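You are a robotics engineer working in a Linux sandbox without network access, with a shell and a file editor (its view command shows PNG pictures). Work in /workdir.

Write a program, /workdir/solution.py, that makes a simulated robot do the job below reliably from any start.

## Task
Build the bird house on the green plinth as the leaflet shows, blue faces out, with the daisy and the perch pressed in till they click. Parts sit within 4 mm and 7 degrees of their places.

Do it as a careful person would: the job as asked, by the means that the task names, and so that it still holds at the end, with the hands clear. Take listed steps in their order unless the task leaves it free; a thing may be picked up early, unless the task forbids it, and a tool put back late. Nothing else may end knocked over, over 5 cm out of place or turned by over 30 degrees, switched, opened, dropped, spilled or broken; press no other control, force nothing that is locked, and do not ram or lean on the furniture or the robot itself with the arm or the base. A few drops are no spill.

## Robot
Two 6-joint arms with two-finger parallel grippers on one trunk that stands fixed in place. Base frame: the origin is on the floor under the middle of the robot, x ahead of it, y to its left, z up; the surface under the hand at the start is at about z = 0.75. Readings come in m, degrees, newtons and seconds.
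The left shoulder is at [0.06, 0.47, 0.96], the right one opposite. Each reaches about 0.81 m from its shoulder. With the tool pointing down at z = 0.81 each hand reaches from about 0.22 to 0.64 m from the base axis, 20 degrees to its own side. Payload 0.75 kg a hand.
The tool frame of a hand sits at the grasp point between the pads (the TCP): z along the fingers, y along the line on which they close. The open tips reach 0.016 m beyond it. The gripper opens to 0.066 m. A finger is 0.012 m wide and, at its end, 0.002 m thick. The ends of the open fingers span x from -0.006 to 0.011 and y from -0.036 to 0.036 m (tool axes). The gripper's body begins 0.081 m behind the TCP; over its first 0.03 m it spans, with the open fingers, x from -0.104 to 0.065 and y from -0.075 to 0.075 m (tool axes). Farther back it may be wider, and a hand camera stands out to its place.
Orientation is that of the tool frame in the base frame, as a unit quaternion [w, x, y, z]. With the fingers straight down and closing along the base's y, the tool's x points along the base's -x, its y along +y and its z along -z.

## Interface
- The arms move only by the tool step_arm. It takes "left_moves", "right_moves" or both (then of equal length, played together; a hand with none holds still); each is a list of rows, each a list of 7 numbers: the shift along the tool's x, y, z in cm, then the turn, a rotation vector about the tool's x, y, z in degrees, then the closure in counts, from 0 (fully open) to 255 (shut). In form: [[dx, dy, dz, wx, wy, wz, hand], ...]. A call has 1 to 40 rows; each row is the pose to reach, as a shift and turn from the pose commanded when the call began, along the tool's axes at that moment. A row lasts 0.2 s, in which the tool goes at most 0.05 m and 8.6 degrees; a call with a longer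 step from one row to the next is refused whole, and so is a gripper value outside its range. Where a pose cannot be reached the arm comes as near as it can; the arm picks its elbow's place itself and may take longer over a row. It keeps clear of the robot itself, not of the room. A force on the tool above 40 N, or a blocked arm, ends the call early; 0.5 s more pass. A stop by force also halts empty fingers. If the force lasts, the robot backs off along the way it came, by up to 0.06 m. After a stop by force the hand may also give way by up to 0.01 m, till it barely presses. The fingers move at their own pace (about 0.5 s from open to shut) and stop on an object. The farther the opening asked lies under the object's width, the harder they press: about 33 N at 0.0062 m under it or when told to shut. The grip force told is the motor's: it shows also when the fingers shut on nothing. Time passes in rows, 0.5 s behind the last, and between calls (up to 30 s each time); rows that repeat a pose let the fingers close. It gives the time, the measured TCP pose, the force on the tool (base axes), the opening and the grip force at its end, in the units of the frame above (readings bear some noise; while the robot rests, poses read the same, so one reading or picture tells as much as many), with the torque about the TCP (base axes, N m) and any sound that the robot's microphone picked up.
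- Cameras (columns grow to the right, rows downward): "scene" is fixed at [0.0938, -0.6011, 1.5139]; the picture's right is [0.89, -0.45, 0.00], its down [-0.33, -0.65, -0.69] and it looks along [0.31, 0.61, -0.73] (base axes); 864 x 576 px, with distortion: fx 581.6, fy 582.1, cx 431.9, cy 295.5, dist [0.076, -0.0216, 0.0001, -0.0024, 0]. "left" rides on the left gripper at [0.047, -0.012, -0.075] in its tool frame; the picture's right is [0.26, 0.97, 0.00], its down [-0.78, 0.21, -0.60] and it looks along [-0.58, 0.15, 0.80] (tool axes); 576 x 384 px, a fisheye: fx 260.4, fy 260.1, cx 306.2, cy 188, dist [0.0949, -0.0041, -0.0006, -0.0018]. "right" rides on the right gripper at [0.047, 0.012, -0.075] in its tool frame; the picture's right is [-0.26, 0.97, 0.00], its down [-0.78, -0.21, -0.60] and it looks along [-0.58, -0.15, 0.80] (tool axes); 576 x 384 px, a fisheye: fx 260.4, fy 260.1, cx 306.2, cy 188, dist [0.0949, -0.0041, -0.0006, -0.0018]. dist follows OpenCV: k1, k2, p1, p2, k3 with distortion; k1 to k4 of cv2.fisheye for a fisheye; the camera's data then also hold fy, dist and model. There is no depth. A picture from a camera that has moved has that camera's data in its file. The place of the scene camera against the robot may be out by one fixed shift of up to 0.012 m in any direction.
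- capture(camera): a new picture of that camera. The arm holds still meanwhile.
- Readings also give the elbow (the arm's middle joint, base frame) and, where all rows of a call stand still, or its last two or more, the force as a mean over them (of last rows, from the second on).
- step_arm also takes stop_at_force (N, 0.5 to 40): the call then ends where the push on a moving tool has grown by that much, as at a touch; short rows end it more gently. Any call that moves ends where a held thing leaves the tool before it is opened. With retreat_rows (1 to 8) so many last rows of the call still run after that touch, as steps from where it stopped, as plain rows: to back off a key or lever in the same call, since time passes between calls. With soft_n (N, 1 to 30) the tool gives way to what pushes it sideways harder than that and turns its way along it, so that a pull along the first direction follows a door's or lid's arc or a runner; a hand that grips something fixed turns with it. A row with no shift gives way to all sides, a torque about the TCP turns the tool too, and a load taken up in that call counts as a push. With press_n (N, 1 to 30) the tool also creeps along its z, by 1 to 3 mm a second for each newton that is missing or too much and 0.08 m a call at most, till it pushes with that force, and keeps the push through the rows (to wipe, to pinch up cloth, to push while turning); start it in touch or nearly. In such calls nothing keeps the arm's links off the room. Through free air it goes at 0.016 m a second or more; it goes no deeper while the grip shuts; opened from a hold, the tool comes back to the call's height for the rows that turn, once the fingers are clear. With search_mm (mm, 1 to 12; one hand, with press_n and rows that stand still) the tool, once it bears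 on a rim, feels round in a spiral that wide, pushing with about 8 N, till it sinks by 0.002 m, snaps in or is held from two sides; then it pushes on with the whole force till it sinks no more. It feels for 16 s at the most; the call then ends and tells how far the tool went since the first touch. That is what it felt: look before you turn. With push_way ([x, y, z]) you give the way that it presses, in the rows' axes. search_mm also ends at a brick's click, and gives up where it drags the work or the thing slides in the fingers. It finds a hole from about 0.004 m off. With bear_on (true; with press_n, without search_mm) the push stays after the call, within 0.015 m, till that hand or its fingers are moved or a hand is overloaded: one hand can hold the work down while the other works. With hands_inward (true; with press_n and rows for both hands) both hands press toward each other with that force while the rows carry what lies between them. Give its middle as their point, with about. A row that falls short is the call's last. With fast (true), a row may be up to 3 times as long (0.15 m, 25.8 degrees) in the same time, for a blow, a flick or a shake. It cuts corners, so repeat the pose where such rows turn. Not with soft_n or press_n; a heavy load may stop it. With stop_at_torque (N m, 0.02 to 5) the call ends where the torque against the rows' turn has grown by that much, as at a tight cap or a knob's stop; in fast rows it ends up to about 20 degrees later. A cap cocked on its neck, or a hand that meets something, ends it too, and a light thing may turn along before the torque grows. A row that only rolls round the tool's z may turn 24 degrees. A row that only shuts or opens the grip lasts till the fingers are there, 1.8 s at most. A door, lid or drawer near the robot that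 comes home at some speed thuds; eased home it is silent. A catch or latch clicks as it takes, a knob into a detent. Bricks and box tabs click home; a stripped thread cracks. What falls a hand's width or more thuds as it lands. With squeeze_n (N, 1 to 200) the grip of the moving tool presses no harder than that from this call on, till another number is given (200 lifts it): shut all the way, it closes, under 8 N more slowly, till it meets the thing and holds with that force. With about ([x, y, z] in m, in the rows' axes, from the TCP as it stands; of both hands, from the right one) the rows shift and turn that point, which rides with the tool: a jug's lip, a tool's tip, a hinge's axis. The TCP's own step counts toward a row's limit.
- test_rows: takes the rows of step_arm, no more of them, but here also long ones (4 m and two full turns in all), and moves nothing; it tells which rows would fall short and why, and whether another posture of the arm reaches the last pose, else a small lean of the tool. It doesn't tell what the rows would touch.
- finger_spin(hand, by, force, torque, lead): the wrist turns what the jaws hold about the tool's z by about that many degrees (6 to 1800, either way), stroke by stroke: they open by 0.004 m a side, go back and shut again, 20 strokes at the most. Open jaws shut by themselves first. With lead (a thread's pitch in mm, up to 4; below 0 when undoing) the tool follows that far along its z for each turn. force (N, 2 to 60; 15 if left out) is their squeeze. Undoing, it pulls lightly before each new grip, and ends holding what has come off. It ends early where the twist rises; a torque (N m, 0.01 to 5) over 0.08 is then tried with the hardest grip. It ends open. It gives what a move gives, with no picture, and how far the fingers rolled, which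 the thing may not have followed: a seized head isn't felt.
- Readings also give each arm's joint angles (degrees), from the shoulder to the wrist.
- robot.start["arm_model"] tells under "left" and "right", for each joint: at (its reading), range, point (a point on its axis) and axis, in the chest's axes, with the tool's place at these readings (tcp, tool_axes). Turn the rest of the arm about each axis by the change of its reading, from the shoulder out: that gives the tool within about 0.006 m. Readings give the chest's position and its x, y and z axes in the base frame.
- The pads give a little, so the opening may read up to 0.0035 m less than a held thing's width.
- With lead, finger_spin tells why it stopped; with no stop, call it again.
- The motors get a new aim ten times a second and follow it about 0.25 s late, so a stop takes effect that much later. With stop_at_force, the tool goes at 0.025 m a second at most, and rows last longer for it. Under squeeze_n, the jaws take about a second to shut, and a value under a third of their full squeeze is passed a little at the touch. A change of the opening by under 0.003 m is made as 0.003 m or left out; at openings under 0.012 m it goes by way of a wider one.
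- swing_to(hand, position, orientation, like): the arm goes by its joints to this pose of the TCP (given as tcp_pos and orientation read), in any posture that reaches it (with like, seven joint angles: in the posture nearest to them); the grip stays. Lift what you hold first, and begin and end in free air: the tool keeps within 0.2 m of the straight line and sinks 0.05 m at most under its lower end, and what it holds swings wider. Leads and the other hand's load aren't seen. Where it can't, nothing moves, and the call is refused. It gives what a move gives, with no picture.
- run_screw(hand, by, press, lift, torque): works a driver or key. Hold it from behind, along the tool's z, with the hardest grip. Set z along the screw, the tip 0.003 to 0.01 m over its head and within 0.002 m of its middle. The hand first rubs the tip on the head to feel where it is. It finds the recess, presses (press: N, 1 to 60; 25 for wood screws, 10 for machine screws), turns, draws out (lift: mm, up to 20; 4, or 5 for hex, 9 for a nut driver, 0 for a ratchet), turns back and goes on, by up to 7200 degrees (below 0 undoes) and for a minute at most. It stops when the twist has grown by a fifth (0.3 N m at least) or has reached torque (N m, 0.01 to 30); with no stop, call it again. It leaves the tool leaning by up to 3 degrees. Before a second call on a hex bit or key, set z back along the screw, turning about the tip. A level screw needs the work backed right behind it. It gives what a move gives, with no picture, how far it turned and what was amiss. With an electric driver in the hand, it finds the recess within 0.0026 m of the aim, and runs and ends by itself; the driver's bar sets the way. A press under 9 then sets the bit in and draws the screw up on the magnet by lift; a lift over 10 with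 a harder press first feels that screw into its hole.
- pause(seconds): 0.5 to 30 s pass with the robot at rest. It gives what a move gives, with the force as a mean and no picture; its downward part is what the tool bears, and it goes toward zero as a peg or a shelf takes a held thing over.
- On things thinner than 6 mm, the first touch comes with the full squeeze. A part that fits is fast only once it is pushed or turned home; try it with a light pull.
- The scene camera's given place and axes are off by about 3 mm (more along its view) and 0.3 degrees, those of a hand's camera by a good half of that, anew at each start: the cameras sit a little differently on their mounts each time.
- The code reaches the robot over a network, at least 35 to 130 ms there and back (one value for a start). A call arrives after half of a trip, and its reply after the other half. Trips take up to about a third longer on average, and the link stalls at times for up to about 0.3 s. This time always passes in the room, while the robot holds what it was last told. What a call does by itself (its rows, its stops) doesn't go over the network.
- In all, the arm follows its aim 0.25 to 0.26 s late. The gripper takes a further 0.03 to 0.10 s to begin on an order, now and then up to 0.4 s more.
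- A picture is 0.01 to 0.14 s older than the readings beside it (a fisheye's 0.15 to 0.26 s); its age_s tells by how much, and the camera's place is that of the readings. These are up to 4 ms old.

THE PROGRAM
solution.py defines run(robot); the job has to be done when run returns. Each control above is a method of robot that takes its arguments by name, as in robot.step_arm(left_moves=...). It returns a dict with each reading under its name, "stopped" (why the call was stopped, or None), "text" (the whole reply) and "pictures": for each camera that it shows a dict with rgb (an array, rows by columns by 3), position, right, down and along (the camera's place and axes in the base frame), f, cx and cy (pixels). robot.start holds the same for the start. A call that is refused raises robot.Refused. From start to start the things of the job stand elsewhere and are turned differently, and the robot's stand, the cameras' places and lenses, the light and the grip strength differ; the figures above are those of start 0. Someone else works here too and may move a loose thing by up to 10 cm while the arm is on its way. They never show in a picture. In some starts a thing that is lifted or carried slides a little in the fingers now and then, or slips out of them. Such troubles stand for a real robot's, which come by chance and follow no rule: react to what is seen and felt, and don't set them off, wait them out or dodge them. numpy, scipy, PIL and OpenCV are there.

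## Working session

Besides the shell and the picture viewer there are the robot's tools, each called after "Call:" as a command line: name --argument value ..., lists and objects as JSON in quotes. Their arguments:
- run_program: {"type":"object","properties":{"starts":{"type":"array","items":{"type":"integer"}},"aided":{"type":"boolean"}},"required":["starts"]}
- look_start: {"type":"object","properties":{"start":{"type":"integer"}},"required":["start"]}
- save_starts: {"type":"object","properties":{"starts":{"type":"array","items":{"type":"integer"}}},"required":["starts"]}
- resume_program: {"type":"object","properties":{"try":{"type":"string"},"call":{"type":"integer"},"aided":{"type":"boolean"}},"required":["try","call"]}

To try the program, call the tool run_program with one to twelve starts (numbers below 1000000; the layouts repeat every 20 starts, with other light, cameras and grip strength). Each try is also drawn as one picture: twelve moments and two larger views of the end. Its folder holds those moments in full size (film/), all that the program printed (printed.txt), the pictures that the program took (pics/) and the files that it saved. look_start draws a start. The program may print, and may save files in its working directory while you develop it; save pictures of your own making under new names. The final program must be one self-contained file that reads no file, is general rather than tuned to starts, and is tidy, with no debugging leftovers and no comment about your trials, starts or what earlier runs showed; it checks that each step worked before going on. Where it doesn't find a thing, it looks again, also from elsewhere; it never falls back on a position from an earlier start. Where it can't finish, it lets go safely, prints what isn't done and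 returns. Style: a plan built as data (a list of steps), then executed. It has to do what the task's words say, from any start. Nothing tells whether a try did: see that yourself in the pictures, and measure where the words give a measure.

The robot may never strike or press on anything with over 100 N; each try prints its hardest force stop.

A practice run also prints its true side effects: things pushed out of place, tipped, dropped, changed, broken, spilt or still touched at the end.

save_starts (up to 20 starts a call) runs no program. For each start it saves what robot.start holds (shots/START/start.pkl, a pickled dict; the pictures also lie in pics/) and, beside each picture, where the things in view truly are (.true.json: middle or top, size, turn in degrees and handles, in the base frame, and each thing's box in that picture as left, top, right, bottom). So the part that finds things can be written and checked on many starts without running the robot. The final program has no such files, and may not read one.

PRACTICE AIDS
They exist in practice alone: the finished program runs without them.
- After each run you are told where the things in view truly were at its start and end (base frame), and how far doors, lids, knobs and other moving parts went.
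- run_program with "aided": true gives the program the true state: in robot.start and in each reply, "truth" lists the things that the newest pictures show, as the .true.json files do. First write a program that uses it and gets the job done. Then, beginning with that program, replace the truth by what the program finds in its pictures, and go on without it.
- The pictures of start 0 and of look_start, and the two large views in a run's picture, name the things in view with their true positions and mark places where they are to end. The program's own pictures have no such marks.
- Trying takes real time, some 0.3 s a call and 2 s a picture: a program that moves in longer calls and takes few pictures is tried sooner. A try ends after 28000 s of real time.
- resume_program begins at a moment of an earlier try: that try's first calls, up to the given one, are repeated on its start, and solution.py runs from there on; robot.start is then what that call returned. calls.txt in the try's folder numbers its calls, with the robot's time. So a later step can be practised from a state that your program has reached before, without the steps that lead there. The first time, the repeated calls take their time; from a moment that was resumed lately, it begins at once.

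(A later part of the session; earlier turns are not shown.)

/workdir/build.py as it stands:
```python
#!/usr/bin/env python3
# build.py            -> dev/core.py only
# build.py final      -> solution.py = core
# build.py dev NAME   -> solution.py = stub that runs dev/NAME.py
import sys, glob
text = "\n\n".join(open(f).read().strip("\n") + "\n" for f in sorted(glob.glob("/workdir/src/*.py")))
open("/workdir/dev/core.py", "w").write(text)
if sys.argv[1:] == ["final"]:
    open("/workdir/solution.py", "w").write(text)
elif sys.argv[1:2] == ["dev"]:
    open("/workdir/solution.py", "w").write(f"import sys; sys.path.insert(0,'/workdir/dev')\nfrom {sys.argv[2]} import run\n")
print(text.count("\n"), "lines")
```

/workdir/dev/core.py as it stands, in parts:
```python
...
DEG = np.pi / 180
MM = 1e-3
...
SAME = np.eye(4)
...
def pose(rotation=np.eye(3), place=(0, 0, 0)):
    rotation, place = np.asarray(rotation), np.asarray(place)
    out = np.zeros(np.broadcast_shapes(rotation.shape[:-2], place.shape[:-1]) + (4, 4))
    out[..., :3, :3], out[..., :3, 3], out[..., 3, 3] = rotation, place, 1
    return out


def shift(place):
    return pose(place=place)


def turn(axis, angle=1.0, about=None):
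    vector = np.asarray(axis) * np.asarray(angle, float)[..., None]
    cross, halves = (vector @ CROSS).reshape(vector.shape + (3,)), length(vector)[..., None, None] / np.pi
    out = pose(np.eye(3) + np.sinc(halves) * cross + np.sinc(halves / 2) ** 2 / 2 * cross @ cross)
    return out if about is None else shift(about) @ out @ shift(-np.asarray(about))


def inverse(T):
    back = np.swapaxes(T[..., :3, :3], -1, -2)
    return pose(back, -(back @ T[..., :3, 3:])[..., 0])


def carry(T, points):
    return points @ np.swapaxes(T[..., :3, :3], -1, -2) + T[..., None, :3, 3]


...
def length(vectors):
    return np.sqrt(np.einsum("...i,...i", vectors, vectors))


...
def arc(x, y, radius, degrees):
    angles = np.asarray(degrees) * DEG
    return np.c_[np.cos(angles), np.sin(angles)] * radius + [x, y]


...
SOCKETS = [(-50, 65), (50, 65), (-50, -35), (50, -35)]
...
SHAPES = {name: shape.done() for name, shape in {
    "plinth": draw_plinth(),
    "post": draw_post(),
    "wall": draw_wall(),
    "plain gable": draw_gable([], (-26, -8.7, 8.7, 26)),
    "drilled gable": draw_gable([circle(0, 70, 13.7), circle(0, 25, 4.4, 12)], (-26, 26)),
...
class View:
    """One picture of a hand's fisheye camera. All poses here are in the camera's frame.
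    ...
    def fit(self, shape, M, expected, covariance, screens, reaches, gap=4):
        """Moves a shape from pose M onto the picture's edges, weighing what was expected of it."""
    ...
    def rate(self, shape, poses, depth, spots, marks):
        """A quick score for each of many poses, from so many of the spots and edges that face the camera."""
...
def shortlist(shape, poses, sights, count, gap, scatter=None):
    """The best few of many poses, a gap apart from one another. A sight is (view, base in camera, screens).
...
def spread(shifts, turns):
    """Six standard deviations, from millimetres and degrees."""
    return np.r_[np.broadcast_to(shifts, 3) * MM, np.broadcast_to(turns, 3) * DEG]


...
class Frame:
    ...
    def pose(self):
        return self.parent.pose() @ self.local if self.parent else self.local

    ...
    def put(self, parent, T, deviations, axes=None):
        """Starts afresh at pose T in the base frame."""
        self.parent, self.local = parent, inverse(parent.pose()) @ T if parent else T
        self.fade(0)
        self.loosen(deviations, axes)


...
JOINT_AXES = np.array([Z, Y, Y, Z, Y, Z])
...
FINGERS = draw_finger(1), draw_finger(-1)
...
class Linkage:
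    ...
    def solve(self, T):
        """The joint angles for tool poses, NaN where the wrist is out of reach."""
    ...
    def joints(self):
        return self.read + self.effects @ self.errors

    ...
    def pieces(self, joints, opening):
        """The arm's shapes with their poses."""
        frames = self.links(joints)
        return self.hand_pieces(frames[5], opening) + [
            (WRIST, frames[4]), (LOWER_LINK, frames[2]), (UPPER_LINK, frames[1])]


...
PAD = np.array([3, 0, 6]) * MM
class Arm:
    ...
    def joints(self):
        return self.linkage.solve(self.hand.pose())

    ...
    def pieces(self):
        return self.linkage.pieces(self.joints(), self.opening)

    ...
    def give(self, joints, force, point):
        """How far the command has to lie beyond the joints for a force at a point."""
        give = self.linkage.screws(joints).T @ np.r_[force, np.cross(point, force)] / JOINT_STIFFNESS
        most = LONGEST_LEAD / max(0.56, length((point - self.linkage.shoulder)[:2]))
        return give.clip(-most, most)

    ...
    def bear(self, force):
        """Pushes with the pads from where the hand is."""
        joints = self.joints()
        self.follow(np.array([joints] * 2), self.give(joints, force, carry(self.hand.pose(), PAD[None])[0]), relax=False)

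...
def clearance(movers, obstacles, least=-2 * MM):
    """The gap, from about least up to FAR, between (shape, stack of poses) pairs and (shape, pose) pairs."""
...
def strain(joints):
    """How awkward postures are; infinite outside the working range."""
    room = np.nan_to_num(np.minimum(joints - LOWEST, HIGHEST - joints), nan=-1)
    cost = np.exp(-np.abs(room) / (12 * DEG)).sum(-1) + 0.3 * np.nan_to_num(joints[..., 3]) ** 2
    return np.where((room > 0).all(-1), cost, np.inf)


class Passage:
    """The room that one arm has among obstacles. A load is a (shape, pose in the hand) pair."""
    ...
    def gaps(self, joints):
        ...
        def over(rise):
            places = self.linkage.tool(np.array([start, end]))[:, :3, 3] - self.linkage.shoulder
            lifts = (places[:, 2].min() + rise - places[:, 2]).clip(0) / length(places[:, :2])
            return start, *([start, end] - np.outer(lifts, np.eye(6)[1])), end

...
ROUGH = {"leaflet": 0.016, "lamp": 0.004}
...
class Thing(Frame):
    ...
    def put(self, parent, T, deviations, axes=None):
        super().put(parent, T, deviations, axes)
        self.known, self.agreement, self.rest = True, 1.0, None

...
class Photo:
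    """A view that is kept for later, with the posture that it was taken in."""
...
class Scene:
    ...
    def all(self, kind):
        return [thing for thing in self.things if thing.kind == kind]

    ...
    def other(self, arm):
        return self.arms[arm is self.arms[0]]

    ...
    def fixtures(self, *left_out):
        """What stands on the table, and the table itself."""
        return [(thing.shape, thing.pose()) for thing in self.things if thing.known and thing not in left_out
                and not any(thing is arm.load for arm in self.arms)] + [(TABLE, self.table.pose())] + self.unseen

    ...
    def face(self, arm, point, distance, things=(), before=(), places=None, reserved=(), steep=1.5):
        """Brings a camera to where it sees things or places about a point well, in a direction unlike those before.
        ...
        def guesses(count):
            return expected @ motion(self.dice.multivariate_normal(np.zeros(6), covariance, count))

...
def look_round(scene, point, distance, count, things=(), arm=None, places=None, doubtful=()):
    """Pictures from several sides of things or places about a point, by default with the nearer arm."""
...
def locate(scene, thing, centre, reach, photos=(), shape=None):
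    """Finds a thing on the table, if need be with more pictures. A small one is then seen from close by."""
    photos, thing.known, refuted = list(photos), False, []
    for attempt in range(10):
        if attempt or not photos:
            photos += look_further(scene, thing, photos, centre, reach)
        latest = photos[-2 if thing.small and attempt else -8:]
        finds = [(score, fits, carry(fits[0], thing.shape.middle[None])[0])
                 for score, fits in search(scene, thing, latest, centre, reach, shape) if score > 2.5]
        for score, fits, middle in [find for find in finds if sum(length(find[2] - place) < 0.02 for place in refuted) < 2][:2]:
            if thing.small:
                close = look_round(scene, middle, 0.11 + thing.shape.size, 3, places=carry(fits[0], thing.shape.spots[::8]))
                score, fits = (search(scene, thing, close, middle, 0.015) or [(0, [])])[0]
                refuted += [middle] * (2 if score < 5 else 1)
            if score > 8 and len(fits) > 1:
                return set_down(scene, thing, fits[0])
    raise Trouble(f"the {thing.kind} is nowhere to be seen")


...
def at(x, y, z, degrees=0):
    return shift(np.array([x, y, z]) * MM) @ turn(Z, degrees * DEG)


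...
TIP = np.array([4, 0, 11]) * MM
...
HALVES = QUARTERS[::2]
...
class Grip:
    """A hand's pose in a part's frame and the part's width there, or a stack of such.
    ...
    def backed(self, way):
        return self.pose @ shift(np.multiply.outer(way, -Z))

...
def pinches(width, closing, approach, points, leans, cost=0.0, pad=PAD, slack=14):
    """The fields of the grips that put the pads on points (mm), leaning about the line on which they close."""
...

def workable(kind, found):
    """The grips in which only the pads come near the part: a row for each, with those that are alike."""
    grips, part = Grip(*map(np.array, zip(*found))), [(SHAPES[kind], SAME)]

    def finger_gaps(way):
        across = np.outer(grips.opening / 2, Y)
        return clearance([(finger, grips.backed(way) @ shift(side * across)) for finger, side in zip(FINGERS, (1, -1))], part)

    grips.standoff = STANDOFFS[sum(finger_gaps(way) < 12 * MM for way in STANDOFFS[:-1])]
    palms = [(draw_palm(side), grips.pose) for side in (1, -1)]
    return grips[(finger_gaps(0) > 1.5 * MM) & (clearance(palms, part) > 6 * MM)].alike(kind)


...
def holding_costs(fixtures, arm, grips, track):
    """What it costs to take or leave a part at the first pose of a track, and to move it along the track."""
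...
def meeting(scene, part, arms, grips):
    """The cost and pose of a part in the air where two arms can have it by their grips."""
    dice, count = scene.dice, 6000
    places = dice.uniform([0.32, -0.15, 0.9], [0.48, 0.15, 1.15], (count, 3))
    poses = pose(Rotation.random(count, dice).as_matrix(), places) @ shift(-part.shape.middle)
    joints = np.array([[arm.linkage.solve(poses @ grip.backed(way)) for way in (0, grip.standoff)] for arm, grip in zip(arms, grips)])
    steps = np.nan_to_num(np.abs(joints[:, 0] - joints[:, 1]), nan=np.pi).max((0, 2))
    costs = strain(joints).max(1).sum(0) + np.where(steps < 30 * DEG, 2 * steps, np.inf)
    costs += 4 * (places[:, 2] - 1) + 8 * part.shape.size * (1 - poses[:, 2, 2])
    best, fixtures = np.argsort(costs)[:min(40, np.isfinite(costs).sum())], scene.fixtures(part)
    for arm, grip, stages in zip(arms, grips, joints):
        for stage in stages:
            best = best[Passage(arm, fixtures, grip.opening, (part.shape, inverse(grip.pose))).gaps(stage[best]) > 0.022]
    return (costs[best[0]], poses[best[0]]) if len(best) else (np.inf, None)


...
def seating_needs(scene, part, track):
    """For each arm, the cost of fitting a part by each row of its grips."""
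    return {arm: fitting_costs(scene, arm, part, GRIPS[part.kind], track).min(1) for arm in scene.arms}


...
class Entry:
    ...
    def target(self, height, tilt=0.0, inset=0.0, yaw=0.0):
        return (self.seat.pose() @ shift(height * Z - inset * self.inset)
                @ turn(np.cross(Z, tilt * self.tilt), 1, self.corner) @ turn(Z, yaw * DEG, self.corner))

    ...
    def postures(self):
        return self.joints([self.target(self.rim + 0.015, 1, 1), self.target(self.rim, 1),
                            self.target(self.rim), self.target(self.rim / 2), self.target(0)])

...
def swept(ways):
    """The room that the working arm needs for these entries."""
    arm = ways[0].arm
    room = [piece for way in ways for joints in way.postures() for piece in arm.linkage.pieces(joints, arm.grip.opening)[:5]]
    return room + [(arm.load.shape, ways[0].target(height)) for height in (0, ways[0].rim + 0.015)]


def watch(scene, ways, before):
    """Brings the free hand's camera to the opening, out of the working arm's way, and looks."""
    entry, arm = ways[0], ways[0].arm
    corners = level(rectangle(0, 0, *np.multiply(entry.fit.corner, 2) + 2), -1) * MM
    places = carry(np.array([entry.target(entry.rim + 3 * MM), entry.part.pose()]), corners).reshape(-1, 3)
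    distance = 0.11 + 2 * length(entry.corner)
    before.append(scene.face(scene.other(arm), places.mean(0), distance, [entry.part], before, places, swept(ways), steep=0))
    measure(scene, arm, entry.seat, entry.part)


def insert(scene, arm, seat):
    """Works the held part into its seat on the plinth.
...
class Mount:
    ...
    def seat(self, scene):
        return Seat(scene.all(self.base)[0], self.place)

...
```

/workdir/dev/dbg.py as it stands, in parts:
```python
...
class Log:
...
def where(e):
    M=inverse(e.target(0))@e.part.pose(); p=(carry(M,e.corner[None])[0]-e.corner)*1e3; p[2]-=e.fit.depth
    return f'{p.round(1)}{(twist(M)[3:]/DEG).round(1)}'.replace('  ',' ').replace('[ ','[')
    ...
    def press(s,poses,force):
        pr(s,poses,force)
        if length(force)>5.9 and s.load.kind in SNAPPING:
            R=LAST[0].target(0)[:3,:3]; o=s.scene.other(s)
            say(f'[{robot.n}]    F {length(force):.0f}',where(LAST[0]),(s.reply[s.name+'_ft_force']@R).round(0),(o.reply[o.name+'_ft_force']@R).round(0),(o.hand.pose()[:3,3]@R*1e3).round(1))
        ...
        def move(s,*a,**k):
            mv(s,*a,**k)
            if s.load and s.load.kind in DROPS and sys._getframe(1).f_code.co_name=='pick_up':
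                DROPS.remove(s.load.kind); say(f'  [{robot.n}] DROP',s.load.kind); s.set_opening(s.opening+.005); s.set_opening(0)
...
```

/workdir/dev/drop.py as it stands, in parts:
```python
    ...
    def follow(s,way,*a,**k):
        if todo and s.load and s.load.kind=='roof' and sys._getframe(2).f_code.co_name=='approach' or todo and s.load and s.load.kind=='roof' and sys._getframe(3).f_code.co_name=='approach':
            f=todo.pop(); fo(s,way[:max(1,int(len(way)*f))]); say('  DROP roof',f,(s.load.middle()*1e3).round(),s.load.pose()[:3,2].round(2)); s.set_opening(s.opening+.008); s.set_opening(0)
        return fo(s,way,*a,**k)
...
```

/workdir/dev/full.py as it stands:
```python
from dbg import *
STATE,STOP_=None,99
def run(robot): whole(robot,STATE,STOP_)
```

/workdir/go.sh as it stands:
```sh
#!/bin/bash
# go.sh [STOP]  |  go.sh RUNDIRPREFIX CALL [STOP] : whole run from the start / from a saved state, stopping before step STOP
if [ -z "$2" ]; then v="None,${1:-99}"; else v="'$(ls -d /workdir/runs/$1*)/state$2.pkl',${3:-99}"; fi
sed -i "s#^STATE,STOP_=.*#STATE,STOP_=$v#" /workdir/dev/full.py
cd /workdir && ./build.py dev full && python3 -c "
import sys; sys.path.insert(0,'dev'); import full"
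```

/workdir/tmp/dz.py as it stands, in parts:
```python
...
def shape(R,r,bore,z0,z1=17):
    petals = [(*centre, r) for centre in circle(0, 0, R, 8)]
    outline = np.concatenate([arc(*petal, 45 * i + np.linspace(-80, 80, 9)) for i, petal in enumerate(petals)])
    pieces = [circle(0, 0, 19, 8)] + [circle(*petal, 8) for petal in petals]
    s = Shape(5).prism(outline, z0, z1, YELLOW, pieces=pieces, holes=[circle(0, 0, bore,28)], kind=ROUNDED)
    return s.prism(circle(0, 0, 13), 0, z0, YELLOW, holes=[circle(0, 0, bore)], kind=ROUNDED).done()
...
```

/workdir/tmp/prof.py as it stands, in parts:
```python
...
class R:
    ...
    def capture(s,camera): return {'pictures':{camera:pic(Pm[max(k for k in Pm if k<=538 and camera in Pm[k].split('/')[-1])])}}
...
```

```bash
cd /workdir && awk 'length>120 {print FILENAME":"FNR": "$0}' src/*.py; cat tmp/ed.py; cat dev/dbg.py | head -120
```

```text
src/20_shapes.py:232:         return np.concatenate([arc(*at, radius, 90 * i + np.array([180, 210, 240, 270])) for i, at in enumerate(corners)])
src/30_vision.py:30:         return plain or (self.edges >= 15 and self.edge_share > 0.5 and self.colour_share > np.clip(1.05 - self.edge_share, 0.2, 0.4))
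src/30_vision.py:225:         return np.concatenate([sum(view.rate(shape, eye @ chunk, depth, *effort) for (view, eye, _), depth in zip(sights, depths))
src/50_linkage.py:77:                 torques[..., i] += (np.cross(centre - T[..., :3, 3], -newtons * Z) * (T[..., :3, :3] @ JOINT_AXES[i])).sum(-1)
src/60_arm.py:141:         self.follow(np.array([joints] * 2), self.give(joints, force, carry(self.hand.pose(), PAD[None])[0]), relax=False)
src/70_scene.py:75:     """Whether pictures bear out the pose of things that go together: one fit does, and the rest do not speak against it."""
src/70_scene.py:77:     return any(match.good for match in matches) and sum(match.edges * (match.edge_share - 0.42) for match in matches) > 0
src/70_scene.py:155:         return [(thing.shape, thing.pose(), -0.3 * MM) for thing in self.things if thing.known and thing not in left_out]
src/70_scene.py:210:         photos = [Photo(self, arm, View(self.robot.capture(camera=arm.name)["pictures"][arm.name], arm.cast)) for arm in arms]
src/70_scene.py:230:             fits += [(match.score - penalty, photo, match, self.belief.covariance) for photo, match in matches if match.good]
src/70_scene.py:253:             starts += [*shortlist(shape, guesses(int(min(200 * blur, 5000)) + 500), [(view, SAME, screens)], 4, 0.003 + 0.04 * shape.size)]
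src/70_scene.py:255:         return max((view.fit(shape, M, expected, covariance, screens, reaches, gap) for M in starts), key=lambda match: match.score)
src/72_search.py:26:             top = np.where(gaps < ROUGH[other.kind] * thing.small, np.inf, 0) if other.kind in ROUGH else (gaps < 0) * (heights + MM)
src/72_search.py:57:     fits = [(view.fit(shape, eye @ T, eye @ T, covariance, screens, (5, 3.5, 2.5, 2)), eye) for view, eye, screens in sights]
src/72_search.py:136:         for score, fits, middle in [find for find in finds if sum(length(find[2] - place) < 0.02 for place in refuted) < 2][:2]:
src/72_search.py:138:                 close = look_round(scene, middle, 0.11 + thing.shape.size, 3, places=carry(fits[0], thing.shape.spots[::8]))
src/76_grips.py:11: SYMMETRIES = {"fence": HALVES, "roof": HALVES, "daisy": turn(Z, np.arange(8) * 45 * DEG), "perch": turn(Z, np.arange(24) * 15 * DEG)}
src/76_grips.py:54:         return clearance([(finger, grips.backed(way) @ shift(side * across)) for finger, side in zip(FINGERS, (1, -1))], part)
src/76_grips.py:87:             + [grip for x, y, cost in ((64, 0, 4), (64, 30, 5), (64, -30, 5), (64, 58, 8), (64, -58, 8), (45, 56, 8), (45, -56, 8))
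src/76_grips.py:117:     """What it costs to take a part out of a hand by each grip, added to the needs of its row. The dear rows come last."""
src/76_grips.py:136:     joints = np.array([[arm.linkage.solve(poses @ grip.backed(way)) for way in (0, grip.standoff)] for arm, grip in zip(arms, grips)])
src/76_grips.py:143:             best = best[Passage(arm, fixtures, grip.opening, (part.shape, inverse(grip.pose))).gaps(stage[best]) > 0.022]
src/76_grips.py:176:     """The best of a given way and those that go on from offers by a hand-over. Needs are each arm's costs by rows of grips."""
src/79_plinth.py:6: FRAMEWORK = [("post", at(-50, 65, 6, -90)), ("post", at(50, 65, 6, 180)), ("post", at(-50, -35, 6)), ("post", at(50, -35, 6, 90)),
src/79_plinth.py:11: SOCKET_GRIPS = Grip(*map(np.array, zip(*pinches(34, X, -Z, [(np.sign(x) * 78, y, 22) for x, y in SOCKETS], range(-20, 21, 10), 0, TIP))))
src/79_plinth.py:32:     """The pose of the plinth that suits the work best, even if it is missed a little, among those that it can be turned to."""
src/79_plinth.py:33:     (plinth,), (daisy,), boards = scene.all("plinth"), scene.all("daisy"), scene.all("left board") + scene.all("right board")
src/80_fitting.py:109:         self.press([self.target(h, tilt * self.firm, 0, yaw) for h, tilt, yaw in zip(heights, tilts, yaws)], sideways, down)
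src/80_fitting.py:116:         arm.move(self.target(self.rim + 4 * MM, 1, 1) @ grip, 0.005, 1.2 * MM, carry(self.part.local, self.corner[None])[0])
src/80_fitting.py:163:         options = [(arc(0, 0, np.sqrt(2), [up + angle])[0], abs(angle) / 30) for angle in (0, 20, -20, 60, -60, 120, -120, 180)]
src/80_fitting.py:167:         ways.append((cost + strain(postures).max() + 4 * np.exp(-room.gaps(postures[:2]).min().clip(-0.1) / 0.004), way))
src/80_fitting.py:183:     room = [piece for way in ways for joints in way.postures() for piece in arm.linkage.pieces(joints, arm.grip.opening)[:5]]
src/80_fitting.py:193:     before.append(scene.face(scene.other(arm), places.mean(0), distance, [entry.part], before, places, swept(ways), steep=0))
src/80_fitting.py:231:     part.put(seat.base, seat.pose() @ shift(fall * Z) @ turn(Z, spin), spread([0.5, 0.5, 0.5 + fall / MM], [0.7, 0.7, 3 if spin else 0.7]))
src/90_plan.py:45:             costs = np.array([holding_costs(scene.fixtures(part), arm, grips, part.pose()[None]) for arm in scene.arms]) + grips.cost
def sub(f,a,b,n=1):
    import glob
    f=glob.glob(f'/workdir/src/{f}*')[0] if len(f)<4 else f
    s=open(f).read(); assert s.count(a)==n,(f,a,s.count(a)); open(f,'w').write(s.replace(a,b))
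import pickle, numpy as np, cv2
from core import *
np.set_printoptions(precision=2,suppress=True,linewidth=200)
def load(run):
    f=open(run+'/log.pkl','rb'); L=[]
    while True:
        try: L.append(pickle.load(f))
        except (EOFError,pickle.UnpicklingError): return L
class Fake:
    def __init__(s,start): s.start=start
def wire(im,view,shape,M,col,sc):
    for pl in shape.solids:
        V=[]
        from itertools import combinations
        n=len(pl)
        if n>16: continue
        for c in combinations(range(n),3):
            A=pl[list(c),:3]
            if abs(np.linalg.det(A))>1e-4:
                p=np.linalg.solve(A,-pl[list(c),3])
                if (pl[:,:3]@p+pl[:,3]).max()<1e-6: V.append((p,set(np.nonzero(abs(pl[:,:3]@p+pl[:,3])<1e-6)[0])))
        for (p,a),(q,b) in combinations(V,2):
            if len(a&b)>=2:
                P=carry(M,np.linspace(p,q,30))
                if P[:,2].min()>-0.02: cv2.polylines(im,[np.int32(((view.project(P)+.5)*sc-.5)*8)],False,col,1,cv2.LINE_AA,3)
def overlay(scene,view,arm,sc=2,things=None,hands=False):
    im=cv2.resize(np.uint8(view.rgb[...,::-1]),None,fx=sc,fy=sc,interpolation=cv2.INTER_CUBIC)
    eye=inverse(arm.camera.pose())
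    for t in things or scene.things:
        if not t.known: continue
        M=eye@t.pose(); P,_=view.outline(t.shape,M,scene.screens(arm,t),gap=3)
        for u in view.project(carry(M,P)): cv2.circle(im,tuple(np.int32(((u+.5)*sc-.5)*8).tolist()),5,(0,0,255),-1,cv2.LINE_AA,3)
    if hands:
        for a in scene.arms:
            for sh,T in (a.pieces()[1:3] if a is arm else a.pieces()): wire(im,view,sh,eye@T,(0,255,0),sc)
    return im
def P(x,y,z,yaw): return shift([x,y,z])@turn(Z,yaw*DEG)
def setup0(scene):
    flat=spread([1,1,.05],[.02,.02,.5])
    def add(k,par,T,s): t=scene.add(k); t.put(par,T,s); return t
    pl=add('plinth',None,P(.429,.044,.75,-77),flat); bl=add('left board',None,P(.423,.336,.75,-84),flat); br=add('right board',None,P(.432,-.233,.75,-90),flat)
    for (x,y),yaw in zip(POST_RACK,(0,90,0,-90)): add('post',bl,bl.pose()@P(x*MM,y*MM,.013,yaw),spread(.3,.7))
    for (x,y),k in zip(PANEL_RACK,('wall','wall','drilled gable','plain gable')): add(k,bl,bl.pose()@P(x*MM,y*MM,.013,0),spread(.5,[2.5,.2,.5]))
    for x,y in FENCE_RACK: add('fence',br,br.pose()@P(x*MM,y*MM,.013,0),spread(.5,[2.5,.2,.5]))
    add('roof',br,P(.452,-.173,.759,-90),flat); add('daisy',br,P(.364,-.285,.759,-90),flat*[1,1,1,1,1,20])
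    add('perch',br,P(.351,-.373,.767,79+180)@turn(X,90*DEG)@shift([0,0,-.0245]),spread(1,[1,1,0.1]))
def replay(L,scene,cb):
    for i,(n,kw,r) in enumerate(L):
        if 'left_tcp_pos' in r and i:
            for a in scene.arms: a.note(r)
        for a in scene.arms:
            if a.name in r['pictures']: cb(i,a,View(r['pictures'][a.name],a.cast),r['pictures'][a.name])
class Log:
    def __init__(s,robot): s.robot=robot; s.start=robot.start; s.Refused=robot.Refused; s.hook=lambda r:0; s.f=open('log.pkl','wb'); pickle.dump(('start',{},robot.start),s.f); s.n=0
    def __getattr__(s,n):
        def f(**kw):
            r=getattr(s.robot,n)(**kw); s.n+=1; pickle.dump((n,kw,{**r,'pictures':{}}),s.f); s.f.flush(); s.hook(r)
            for line in r['text'].split('\n'):
                if any(w in line for w in('sound','click','thud','stopped','heard','out of reach')): say(f'[{s.n}] >>>',line)
            return r
        return f
import core, time, traceback, sys
OUT=[None]
def say(*a):
    if OUT[0] is None: OUT[0]=open('out.txt','w')
    print(*a,file=OUT[0],flush=True)
def report(sc):
    for t in sc.things:
        if t.known:
            T=t.pose(); say(f'  {t.kind:14s}',(t.middle()*1e3).round(1),f'yaw {heading(T)/DEG:.1f} z-axis',T[:3,2].round(2))
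def trace(robot):
    o=Scene.observe
    def observe(s,arms,doubtful=()):
        P_=o(s,arms,doubtful)
        for p in P_: say(f'[{robot.n}] {p.arm.name[0]} pic',' '.join(f"{t.kind.replace(' ','')[:6]}:{m.edges}/{m.edge_share:.2f}{'' if m.good else f'!{m.colour_share:.1f}'}" for t,m in p.matches.items() if m and m.edges>14))
        return P_
    Scene.observe=observe
    se=core.search
    def search(sc,t,*a,**k):
        t0=time.time(); r=se(sc,t,*a,**k); say(f'[{robot.n}] search {t.kind} {time.time()-t0:.0f}s',[(round(float(s),1),len(f),(carry(f[0],t.shape.middle[None])[0]*1e3).round().tolist()) for s,f in r[:3]]); return r
    core.search=search
def save(sc,name):
    robot=sc.robot; sc.robot=None
    pickle.dump(sc,open(name,'wb')); sc.robot=robot
def resume(robot,name):
    robot=Log(robot); trace(robot); sc=pickle.load(open(name,'rb')); sc.robot=robot
    for t in sc.things: t.shape=SHAPES[t.kind]; t.agreement=getattr(t,'agreement',1.); t.homes=getattr(t,'homes',[]); t.rest=getattr(t,'rest',None); t.small=t.shape.size<.1
    sc.clicks=getattr(sc,'clicks',0)
    for a in sc.arms:
        a.adrift=getattr(a,'adrift',False); a.force=np.array(a.reply[a.name+'_ft_force'])
        if a.grip and not hasattr(a.grip,'standoff'): g=a.grip; a.grip=Grip(g.pose,g.width,g.opening,.045,0.)
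    import re; robot.n=int(re.findall(r'state(\d+)',name)[0]); return sc
def rel(T):
    t=twist(T); return f'{(t[:3]*1e3).round(2)}mm {(t[3:]/DEG).round(2)}deg'
def snap(sc,arm,name,things=None):
    p,=sc.observe([arm]); cv2.imwrite(f'{name}.png',overlay(sc,p.view,arm,things=things)); return p
GAB=at(0,-35,26)
SEATS=[('post',at(-50,65,6,-90)),('post',at(50,65,6,180)),('post',at(-50,-35,6,0)),('post',at(50,-35,6,90)),
('wall',at(-50,15,26,-90)),('wall',at(50,15,26,90)),('plain gable',at(0,65,26,180)),('drilled gable',GAB),
('perch',GAB@at(0,2,25)@UPRIGHT),('daisy',GAB@at(0,2,70)@UPRIGHT),('fence',at(-56,-71,6)),('fence',at(56,-71,6)),('roof',at(0,15,108.5))]
def where(e):
    M=inverse(e.target(0))@e.part.pose(); p=(carry(M,e.corner[None])[0]-e.corner)*1e3; p[2]-=e.fit.depth
    return f'{p.round(1)}{(twist(M)[3:]/DEG).round(1)}'.replace('  ',' ').replace('[ ','[')
def trace_fit(robot,detail=False):
    def wrap(name):
        o=getattr(Entry,name)
        def f(s,*a,**k):
            r=o(s,*a,**k); LAST[0]=s; say(f'[{robot.n}]   {name}',s.sides[:2] if name=='hover' else '',where(s)); return r
        setattr(Entry,name,f)
    for n in ('hover','enter','rock','push_home')+(('press',) if detail else ()): wrap(n)
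    pr=Arm.press
    def press(s,poses,force):
        pr(s,poses,force)
        if length(force)>5.9 and s.load.kind in SNAPPING:
            R=LAST[0].target(0)[:3,:3]; o=s.scene.other(s)
            say(f'[{robot.n}]    F {length(force):.0f}',where(LAST[0]),(s.reply[s.name+'_ft_force']@R).round(0),(o.reply[o.name+'_ft_force']@R).round(0),(o.hand.pose()[:3,3]@R*1e3).round(1))
    Arm.press=press
    st=core.steadying
    def steadying(sc,e):
        g,h=st(sc,e); say('  steady',g.kind,desc(h)); return g,h
```

```bash
cd /workdir && cat > tmp/e1.py <<'E'
import sys; sys.path.insert(0,'tmp'); from ed import sub
sub('20','''        return np.concatenate([arc(*at, radius, 90 * i + np.array([180, 210, 240, 270])) for i, at in enumerate(corners)])''',
'''        return np.concatenate([arc(*at, radius, 90 * i + np.arange(180, 271, 30)) for i, at in enumerate(corners)])''')
sub('30','''        return plain or (self.edges >= 15 and self.edge_share > 0.5 and self.colour_share > np.clip(1.05 - self.edge_share, 0.2, 0.4))''',
'''        coloured = self.colour_share > np.clip(1.05 - self.edge_share, 0.2, 0.4)
        return plain or (self.edges >= 15 and self.edge_share > 0.5 and coloured)''')
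sub('30','''        return np.concatenate([sum(view.rate(shape, eye @ chunk, depth, *effort) for (view, eye, _), depth in zip(sights, depths))
                               for chunk in np.array_split(poses, len(poses) // 2000 + 1)])''',
'''        return np.concatenate([
            sum(view.rate(shape, eye @ chunk, depth, *effort) for (view, eye, _), depth in zip(sights, depths))
            for chunk in np.array_split(poses, len(poses) // 2000 + 1)])''')
sub('50','''                torques[..., i] += (np.cross(centre - T[..., :3, 3], -newtons * Z) * (T[..., :3, :3] @ JOINT_AXES[i])).sum(-1)''',
'''                moment = np.cross(centre - T[..., :3, 3], -newtons * Z)
                torques[..., i] += (moment * (T[..., :3, :3] @ JOINT_AXES[i])).sum(-1)''')
sub('60','''        joints = self.joints()
        self.follow(np.array([joints] * 2), self.give(joints, force, carry(self.hand.pose(), PAD[None])[0]), relax=False)''',
'''        joints, pads = self.joints(), carry(self.hand.pose(), PAD[None])[0]
        self.follow(np.array([joints] * 2), self.give(joints, force, pads), relax=False)''')
sub('70','''    """Whether pictures bear out the pose of things that go together: one fit does, and the rest do not speak against it."""''',
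'''    """Whether pictures bear out things that go together: one fit does, and the rest do not speak against it."""''')
sub('70','''    return any(match.good for match in matches) and sum(match.edges * (match.edge_share - 0.42) for match in matches) > 0''',
'''    balance = sum(match.edges * (match.edge_share - 0.42) for match in matches)
    return any(match.good for match in matches) and balance > 0''')
sub('70','''        return [(thing.shape, thing.pose(), -0.3 * MM) for thing in self.things if thing.known and thing not in left_out]''',
'''        return [(thing.shape, thing.pose(), -0.3 * MM) for thing in self.things
                if thing.known and thing not in left_out]''')
sub('70','''        photos = [Photo(self, arm, View(self.robot.capture(camera=arm.name)["pictures"][arm.name], arm.cast)) for arm in arms]''',
'''        photos = [Photo(self, arm, View(self.robot.capture(camera=arm.name)["pictures"][arm.name], arm.cast))
                  for arm in arms]''')
sub('70','''            fits += [(match.score - penalty, photo, match, self.belief.covariance) for photo, match in matches if match.good]''',
'''            fits += [(match.score - penalty, photo, match, self.belief.covariance)
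                     for photo, match in matches if match.good]''')
sub('70','''            starts += [*shortlist(shape, guesses(int(min(200 * blur, 5000)) + 500), [(view, SAME, screens)], 4, 0.003 + 0.04 * shape.size)]''',
'''            many = guesses(int(min(200 * blur, 5000)) + 500)
            starts += [*shortlist(shape, many, [(view, SAME, screens)], 4, 0.003 + 0.04 * shape.size)]''')
sub('70','''        return max((view.fit(shape, M, expected, covariance, screens, reaches, gap) for M in starts), key=lambda match: match.score)''',
'''        fits = [view.fit(shape, M, expected, covariance, screens, reaches, gap) for M in starts]
        return max(fits, key=lambda match: match.score)''')
sub('72','''            top = np.where(gaps < ROUGH[other.kind] * thing.small, np.inf, 0) if other.kind in ROUGH else (gaps < 0) * (heights + MM)
            tops = np.maximum(tops, top.max(1))''',
'''            if other.kind in ROUGH:
                tops[gaps.min(1) < ROUGH[other.kind] * thing.small] = np.inf
            else:
                tops = np.maximum(tops, ((gaps < 0) * (heights + MM)).max(1))''')
sub('72','''    fits = [(view.fit(shape, eye @ T, eye @ T, covariance, screens, (5, 3.5, 2.5, 2)), eye) for view, eye, screens in sights]''',
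'''    fits = [(view.fit(shape, eye @ T, eye @ T, covariance, screens, (5, 3.5, 2.5, 2)), eye)
            for view, eye, screens in sights]''')
sub('72','''        for score, fits, middle in [find for find in finds if sum(length(find[2] - place) < 0.02 for place in refuted) < 2][:2]:
            if thing.small:
                close = look_round(scene, middle, 0.11 + thing.shape.size, 3, places=carry(fits[0], thing.shape.spots[::8]))''',
'''        finds = [find for find in finds if sum(length(find[2] - place) < 0.02 for place in refuted) < 2]
        for score, fits, middle in finds[:2]:
            if thing.small:
                spots = carry(fits[0], thing.shape.spots[::8])
                close = look_round(scene, middle, 0.11 + thing.shape.size, 3, places=spots)''')
sub('72','''    """Finds a thing on the table, if need be with more pictures. A small one is then seen from close by."""
    photos, thing.known, refuted = list(photos), False, []
    for attempt in range(10):
''','''    """Finds a thing on the table, if need be with more pictures, and in the end farther afield.

    A small one is then seen from close by.
    """
    photos, thing.known, refuted = list(photos), False, []
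    for attempt in range(12):
        reach += 0.025 * (attempt > 6)
''')
sub('76','''SYMMETRIES = {"fence": HALVES, "roof": HALVES, "daisy": turn(Z, np.arange(8) * 45 * DEG), "perch": turn(Z, np.arange(24) * 15 * DEG)}''',
'''SYMMETRIES = {"fence": HALVES, "roof": HALVES,
              "daisy": turn(Z, np.arange(8) * 45 * DEG), "perch": turn(Z, np.arange(24) * 15 * DEG)}''')
sub('76','''        across = np.outer(grips.opening / 2, Y)
        return clearance([(finger, grips.backed(way) @ shift(side * across)) for finger, side in zip(FINGERS, (1, -1))], part)''',
'''        hands, across = grips.backed(way), np.outer(grips.opening / 2, Y)
        return clearance([(finger, hands @ shift(side * across)) for finger, side in zip(FINGERS, (1, -1))], part)''')
sub('76','''            + [grip for x, y, cost in ((64, 0, 4), (64, 30, 5), (64, -30, 5), (64, 58, 8), (64, -58, 8), (45, 56, 8), (45, -56, 8))
''','''            + [grip for x, y, cost in ((64, 0, 4), (64, 30, 5), (64, -30, 5), (64, 58, 8), (64, -58, 8),
                                       (45, 56, 8), (45, -56, 8))
''')
sub('76','''    """What it costs to take a part out of a hand by each grip, added to the needs of its row. The dear rows come last."""''',
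'''    """What it costs to take a part out of a hand by each grip, added to the needs of its row. Dear rows come last."""''')
sub('76','''    joints = np.array([[arm.linkage.solve(poses @ grip.backed(way)) for way in (0, grip.standoff)] for arm, grip in zip(arms, grips)])''',
'''    joints = np.array([[arm.linkage.solve(poses @ grip.backed(way)) for way in (0, grip.standoff)]
                       for arm, grip in zip(arms, grips)])''')
sub('76','''        for stage in stages:
            best = best[Passage(arm, fixtures, grip.opening, (part.shape, inverse(grip.pose))).gaps(stage[best]) > 0.022]''',
'''        room = Passage(arm, fixtures, grip.opening, (part.shape, inverse(grip.pose)))
        for stage in stages:
            best = best[room.gaps(stage[best]) > 0.022]''')
sub('76','''    """The best of a given way and those that go on from offers by a hand-over. Needs are each arm's costs by rows of grips."""''',
'''    """The best of a given way and those that go on from offers by a hand-over. Needs are as from seating_needs."""''')
sub('79','''FRAMEWORK = [("post", at(-50, 65, 6, -90)), ("post", at(50, 65, 6, 180)), ("post", at(-50, -35, 6)), ("post", at(50, -35, 6, 90)),''',
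'''FRAMEWORK = [("post", at(-50, 65, 6, -90)), ("post", at(50, 65, 6, 180)),
             ("post", at(-50, -35, 6)), ("post", at(50, -35, 6, 90)),''')
sub('79','''SOCKET_GRIPS = Grip(*map(np.array, zip(*pinches(34, X, -Z, [(np.sign(x) * 78, y, 22) for x, y in SOCKETS], range(-20, 21, 10), 0, TIP))))''',
'''# The plinth is gripped between a socket and its side.
SOCKET_GRIPS = stacked(pinches(34, X, -Z, [(np.sign(x) * 78, y, 22) for x, y in SOCKETS], range(-20, 21, 10), 0, TIP))''')
sub('76','''def workable(kind, found):''','''def stacked(found):
    return Grip(*map(np.array, zip(*found)))


def workable(kind, found):''')
sub('76','''Grip(*map(np.array, zip(*found))), [(SHAPES''','''stacked(found), [(SHAPES''')
sub('79','''    """The pose of the plinth that suits the work best, even if it is missed a little, among those that it can be turned to."""
    (plinth,), (daisy,), boards = scene.all("plinth"), scene.all("daisy"), scene.all("left board") + scene.all("right board")''',
'''    """The pose that suits the work best, even if it is missed a little, of those that the plinth can be turned to."""
    (plinth,), (daisy,) = scene.all("plinth"), scene.all("daisy")
    boards = scene.all("left board") + scene.all("right board")''')
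sub('80','''        self.press([self.target(h, tilt * self.firm, 0, yaw) for h, tilt, yaw in zip(heights, tilts, yaws)], sideways, down)''',
'''        poses = [self.target(h, tilt * self.firm, 0, yaw) for h, tilt, yaw in zip(heights, tilts, yaws)]
        self.press(poses, sideways, down)''')
sub('80','''        arm.move(self.target(self.rim + 4 * MM, 1, 1) @ grip, 0.005, 1.2 * MM, carry(self.part.local, self.corner[None])[0])''',
'''        corner, = carry(self.part.local, self.corner[None])
        arm.move(self.target(self.rim + 4 * MM, 1, 1) @ grip, 0.005, 1.2 * MM, corner)''')
sub('80','''        options = [(arc(0, 0, np.sqrt(2), [up + angle])[0], abs(angle) / 30) for angle in (0, 20, -20, 60, -60, 120, -120, 180)]''',
'''        angles = np.array([0, 20, -20, 60, -60, 120, -120, 180])
        options = zip(arc(0, 0, np.sqrt(2), up + angles), np.abs(angles) / 30)''')
sub('80','''        ways.append((cost + strain(postures).max() + 4 * np.exp(-room.gaps(postures[:2]).min().clip(-0.1) / 0.004), way))''',
'''        tightness = 4 * np.exp(-room.gaps(postures[:2]).min().clip(-0.1) / 0.004)
        ways.append((cost + strain(postures).max() + tightness, way))''')
sub('80','''    room = [piece for way in ways for joints in way.postures() for piece in arm.linkage.pieces(joints, arm.grip.opening)[:5]]''',
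'''    room = [piece for way in ways for joints in way.postures()
            for piece in arm.linkage.pieces(joints, arm.grip.opening)[:5]]''')
sub('80','''    distance = 0.11 + 2 * length(entry.corner)
    before.append(scene.face(scene.other(arm), places.mean(0), distance, [entry.part], before, places, swept(ways), steep=0))''',
'''    watcher, distance = scene.other(arm), 0.11 + 2 * length(entry.corner)
    before.append(scene.face(watcher, places.mean(0), distance, [entry.part], before, places, swept(ways), steep=0))''')
sub('80','''    part.put(seat.base, seat.pose() @ shift(fall * Z) @ turn(Z, spin), spread([0.5, 0.5, 0.5 + fall / MM], [0.7, 0.7, 3 if spin else 0.7]))''',
'''    doubt = spread([0.5, 0.5, 0.5 + fall / MM], [0.7, 0.7, 3 if spin else 0.7])
    part.put(seat.base, seat.pose() @ shift(fall * Z) @ turn(Z, spin), doubt)''')
sub('90','''            costs = np.array([holding_costs(scene.fixtures(part), arm, grips, part.pose()[None]) for arm in scene.arms]) + grips.cost''',
'''            costs = grips.cost + [holding_costs(scene.fixtures(part), arm, grips, part.pose()[None])
                                  for arm in scene.arms]''')
E
python tmp/e1.py && awk 'length>120 {print FILENAME":"FNR": "$0}' src/*.py; grep -n "locate(" src/*.py; sed -n 120,200p dev/dbg.py; cat dev/drop.py
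```

```text
src/72_search.py:130:def locate(scene, thing, centre, reach, photos=(), shape=None):
src/74_survey.py:60:    locate(scene, scene.add("roof"), centre - 0.25 * Y, 0.2, photos[right])
src/74_survey.py:64:        locate(scene, board, centre + 0.28 * side * Y, 0.13, photos[arm], laden)
src/74_survey.py:73:        locate(scene, scene.add(kind), boards[right].middle() - 0.06 * Y, reach, photos[right][-6:])
src/85_recovery.py:21:        locate(scene, thing, centre, reach, shape=laden)
        g,h=st(sc,e); say('  steady',g.kind,desc(h)); return g,h
    core.steadying=steadying
    m=core.measure
    def measure(sc,arm,seat,part):
        pl=sc.all('plinth')[0]; b=part.local.copy(); p0=pl.pose(); m(sc,arm,seat,part)
        d=twist(shift(-PAD)@part.local@inverse(b)@shift(PAD))
        say(f'[{robot.n}]   seen',where(LAST[0]) if LAST[0] and LAST[0].part is part else '',f'slip {(d[:3]*1e3).round(1)}{(d[3:]/DEG).round(1)} plinth {(twist(inverse(p0)@pl.pose())[[0,1,5]]*[1e3,1e3,57.3]).round(1)}',rel(inverse(GAB)@seat.base.local) if seat.base is not pl else '')
    core.measure=measure
LAST=[None]
def desc(h):
    g=h.pose; p=(g@np.r_[PAD,1])[:3]*1e3
    return f'{np.degrees(np.arccos(np.clip(-g[2,2],-1,1))):.0f}deg@{p.round()}w{h.width*1e3:.0f}'


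def instrument(robot,sc,done):
    """full-run logging: steps, ways, troubles, truth moves, friction data, saved states"""
    trace_fit(robot); T0=time.time()
    def stamp(): return f'[{robot.n}] {time.time()-T0:.0f}s'
    sc.cpu=time.process_time()
    def keep(): sc.done=[PLAN.index(s) for s in done]; save(sc,f'state{robot.n}.pkl')
    for C in (Chore,Mount):
        def do(s,scene,o=C.do):
            keep(); i=PLAN.index(s); say(f'=== {stamp()} step {i} {s.name} cpu {time.process_time():.0f}')
            if i>=STOP[0] or len(FAILS)>=MAXFAIL[0]: raise SystemExit
            try: o(s,scene)
            except Exception as e: say(f'!!! {stamp()}',e if isinstance(e,Trouble) else traceback.format_exc()); FAILS.append(i); raise
            if i==0: report(scene)
            if i>1:
                p=s.occupant(scene,.05,1); w,a=s.seat(scene).error(p) if p else (9,9); say(f'  final {w*1e3:.1f}mm {a/DEG:.1f}deg', '' if s.holds(scene) else 'OFF')
        C.do=do
    def wrap(name,after=None,before=None):
        o=getattr(core,name)
        def f(*a,**k):
            t=time.time()
            if before: say(f'  {stamp()} {name}',before(*a))
            try: r=o(*a,**k)
            except Trouble as e: say(f'  {stamp()} {name} failed:',e); raise
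            if after: say(f'  {stamp()} {name} ({time.time()-t:.0f}s)',after(r,*a))
            return r
        setattr(core,name,f)
    way=lambda w,*a: f'{w.cost:.1f} '+(f'{w.arm.name} {desc(w.grip)} > {w.next_grip and desc(w.next_grip)}' if w.arm else '')
    wrap('way_from_table',way); wrap('way_from_hand',way)
    wrap('best_stand',lambda T,*a:f'{T[:2,3].round(3)} {heading(T)/DEG:.0f}')
    wrap('stroke',lambda r,*a:f'{r[0].name} {desc(r[1])} {r[2][0][:2,3].round(3)} {heading(r[2][0])/DEG:.0f} -> {r[2][-1][:2,3].round(3)} {heading(r[2][-1])/DEG:.0f}')
    if DROPS:
        mv=Arm.move
        def move(s,*a,**k):
            mv(s,*a,**k)
            if s.load and s.load.kind in DROPS and sys._getframe(1).f_code.co_name=='pick_up':
                DROPS.remove(s.load.kind); say(f'  [{robot.n}] DROP',s.load.kind); s.set_opening(s.opening+.005); s.set_opening(0)
        Arm.move=move
    wrap('pick_up',lambda r,sc,w:rel(w.grip.pose@w.part.local)+f' w{w.arm.opening*1e3:.1f}')
    wrap('hand_over',lambda r,sc,w:rel(w.next_grip.pose@w.part.local)+f' w{sc.other(w.arm).opening*1e3:.1f}')
    wrap('hunt',lambda r,sc,t,*a:(t.middle()*1e3).round(),lambda sc,t,c,*a:f'{t.kind} {(c*1e3).round()}')
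    wrap('is_there',lambda r,sc,t:f'{t.kind} {r}'); wrap('check_hold',lambda r,sc,a:rel(a.grip.pose@a.load.local) if a.load else 'LEFT BEHIND')
    rc=core.recover
    def recover(scene,e):
        keep(); say(f'  {stamp()} recover')
        try: rc(scene,e)
        except Exception as e2:
            say(f'!!! {stamp()} recovering',e2 if isinstance(e2,Trouble) else traceback.format_exc()); FAILS.extend([-1,-1])
            if len(FAILS)>=MAXFAIL[0]: raise SystemExit
            raise
    core.recover=recover
    fo=Arm.follow; F=open('follow.pkl','wb')
    def follow(s,joints,push=0.0,relax=True):
        q0=s.linkage.read.copy(); tr=s.trim.copy(); left=fo(s,joints,push,relax)
        if relax: pickle.dump((robot.n,s.name,q0,s.to_readings(joints),left,tr,s.linkage.weight(s.linkage.read),s.load and s.load.kind,getattr(s,'aims',None)),F); F.flush()
        return left
    Arm.follow=follow
    se=Arm.send
    def send(s,aims,**k): s.aims=np.array(aims); se(s,aims,**k)
    Arm.send=send
    last={}
    def truth(r):
        for t in r.get('truth') or []:
            if 'centre' not in t: continue
            c=np.array(t['centre']); L=last.setdefault(t['name'],[])
            if not any(length(c-p)<.006 for p in L):
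                kinds=[k for k in SHAPES if k.split()[-1] in t['name']]
                mine=[th for th in sc.things if th.kind in kinds and th.known]
from dbg import *
import os
def run(robot):
    n=int(os.getcwd().split('start')[-1]); MAXFAIL[0]=9; todo=[(.45,.6,.7,.8,.9,1.)[n%6]]
    fo=Arm.follow
    def follow(s,way,*a,**k):
        if todo and s.load and s.load.kind=='roof' and sys._getframe(2).f_code.co_name=='approach' or todo and s.load and s.load.kind=='roof' and sys._getframe(3).f_code.co_name=='approach':
            f=todo.pop(); fo(s,way[:max(1,int(len(way)*f))]); say('  DROP roof',f,(s.load.middle()*1e3).round(),s.load.pose()[:3,2].round(2)); s.set_opening(s.opening+.008); s.set_opening(0)
        return fo(s,way,*a,**k)
    Arm.follow=follow
    whole(robot)
```

```bash
cd /workdir && ./go.sh
```

```text
2571 lines
```

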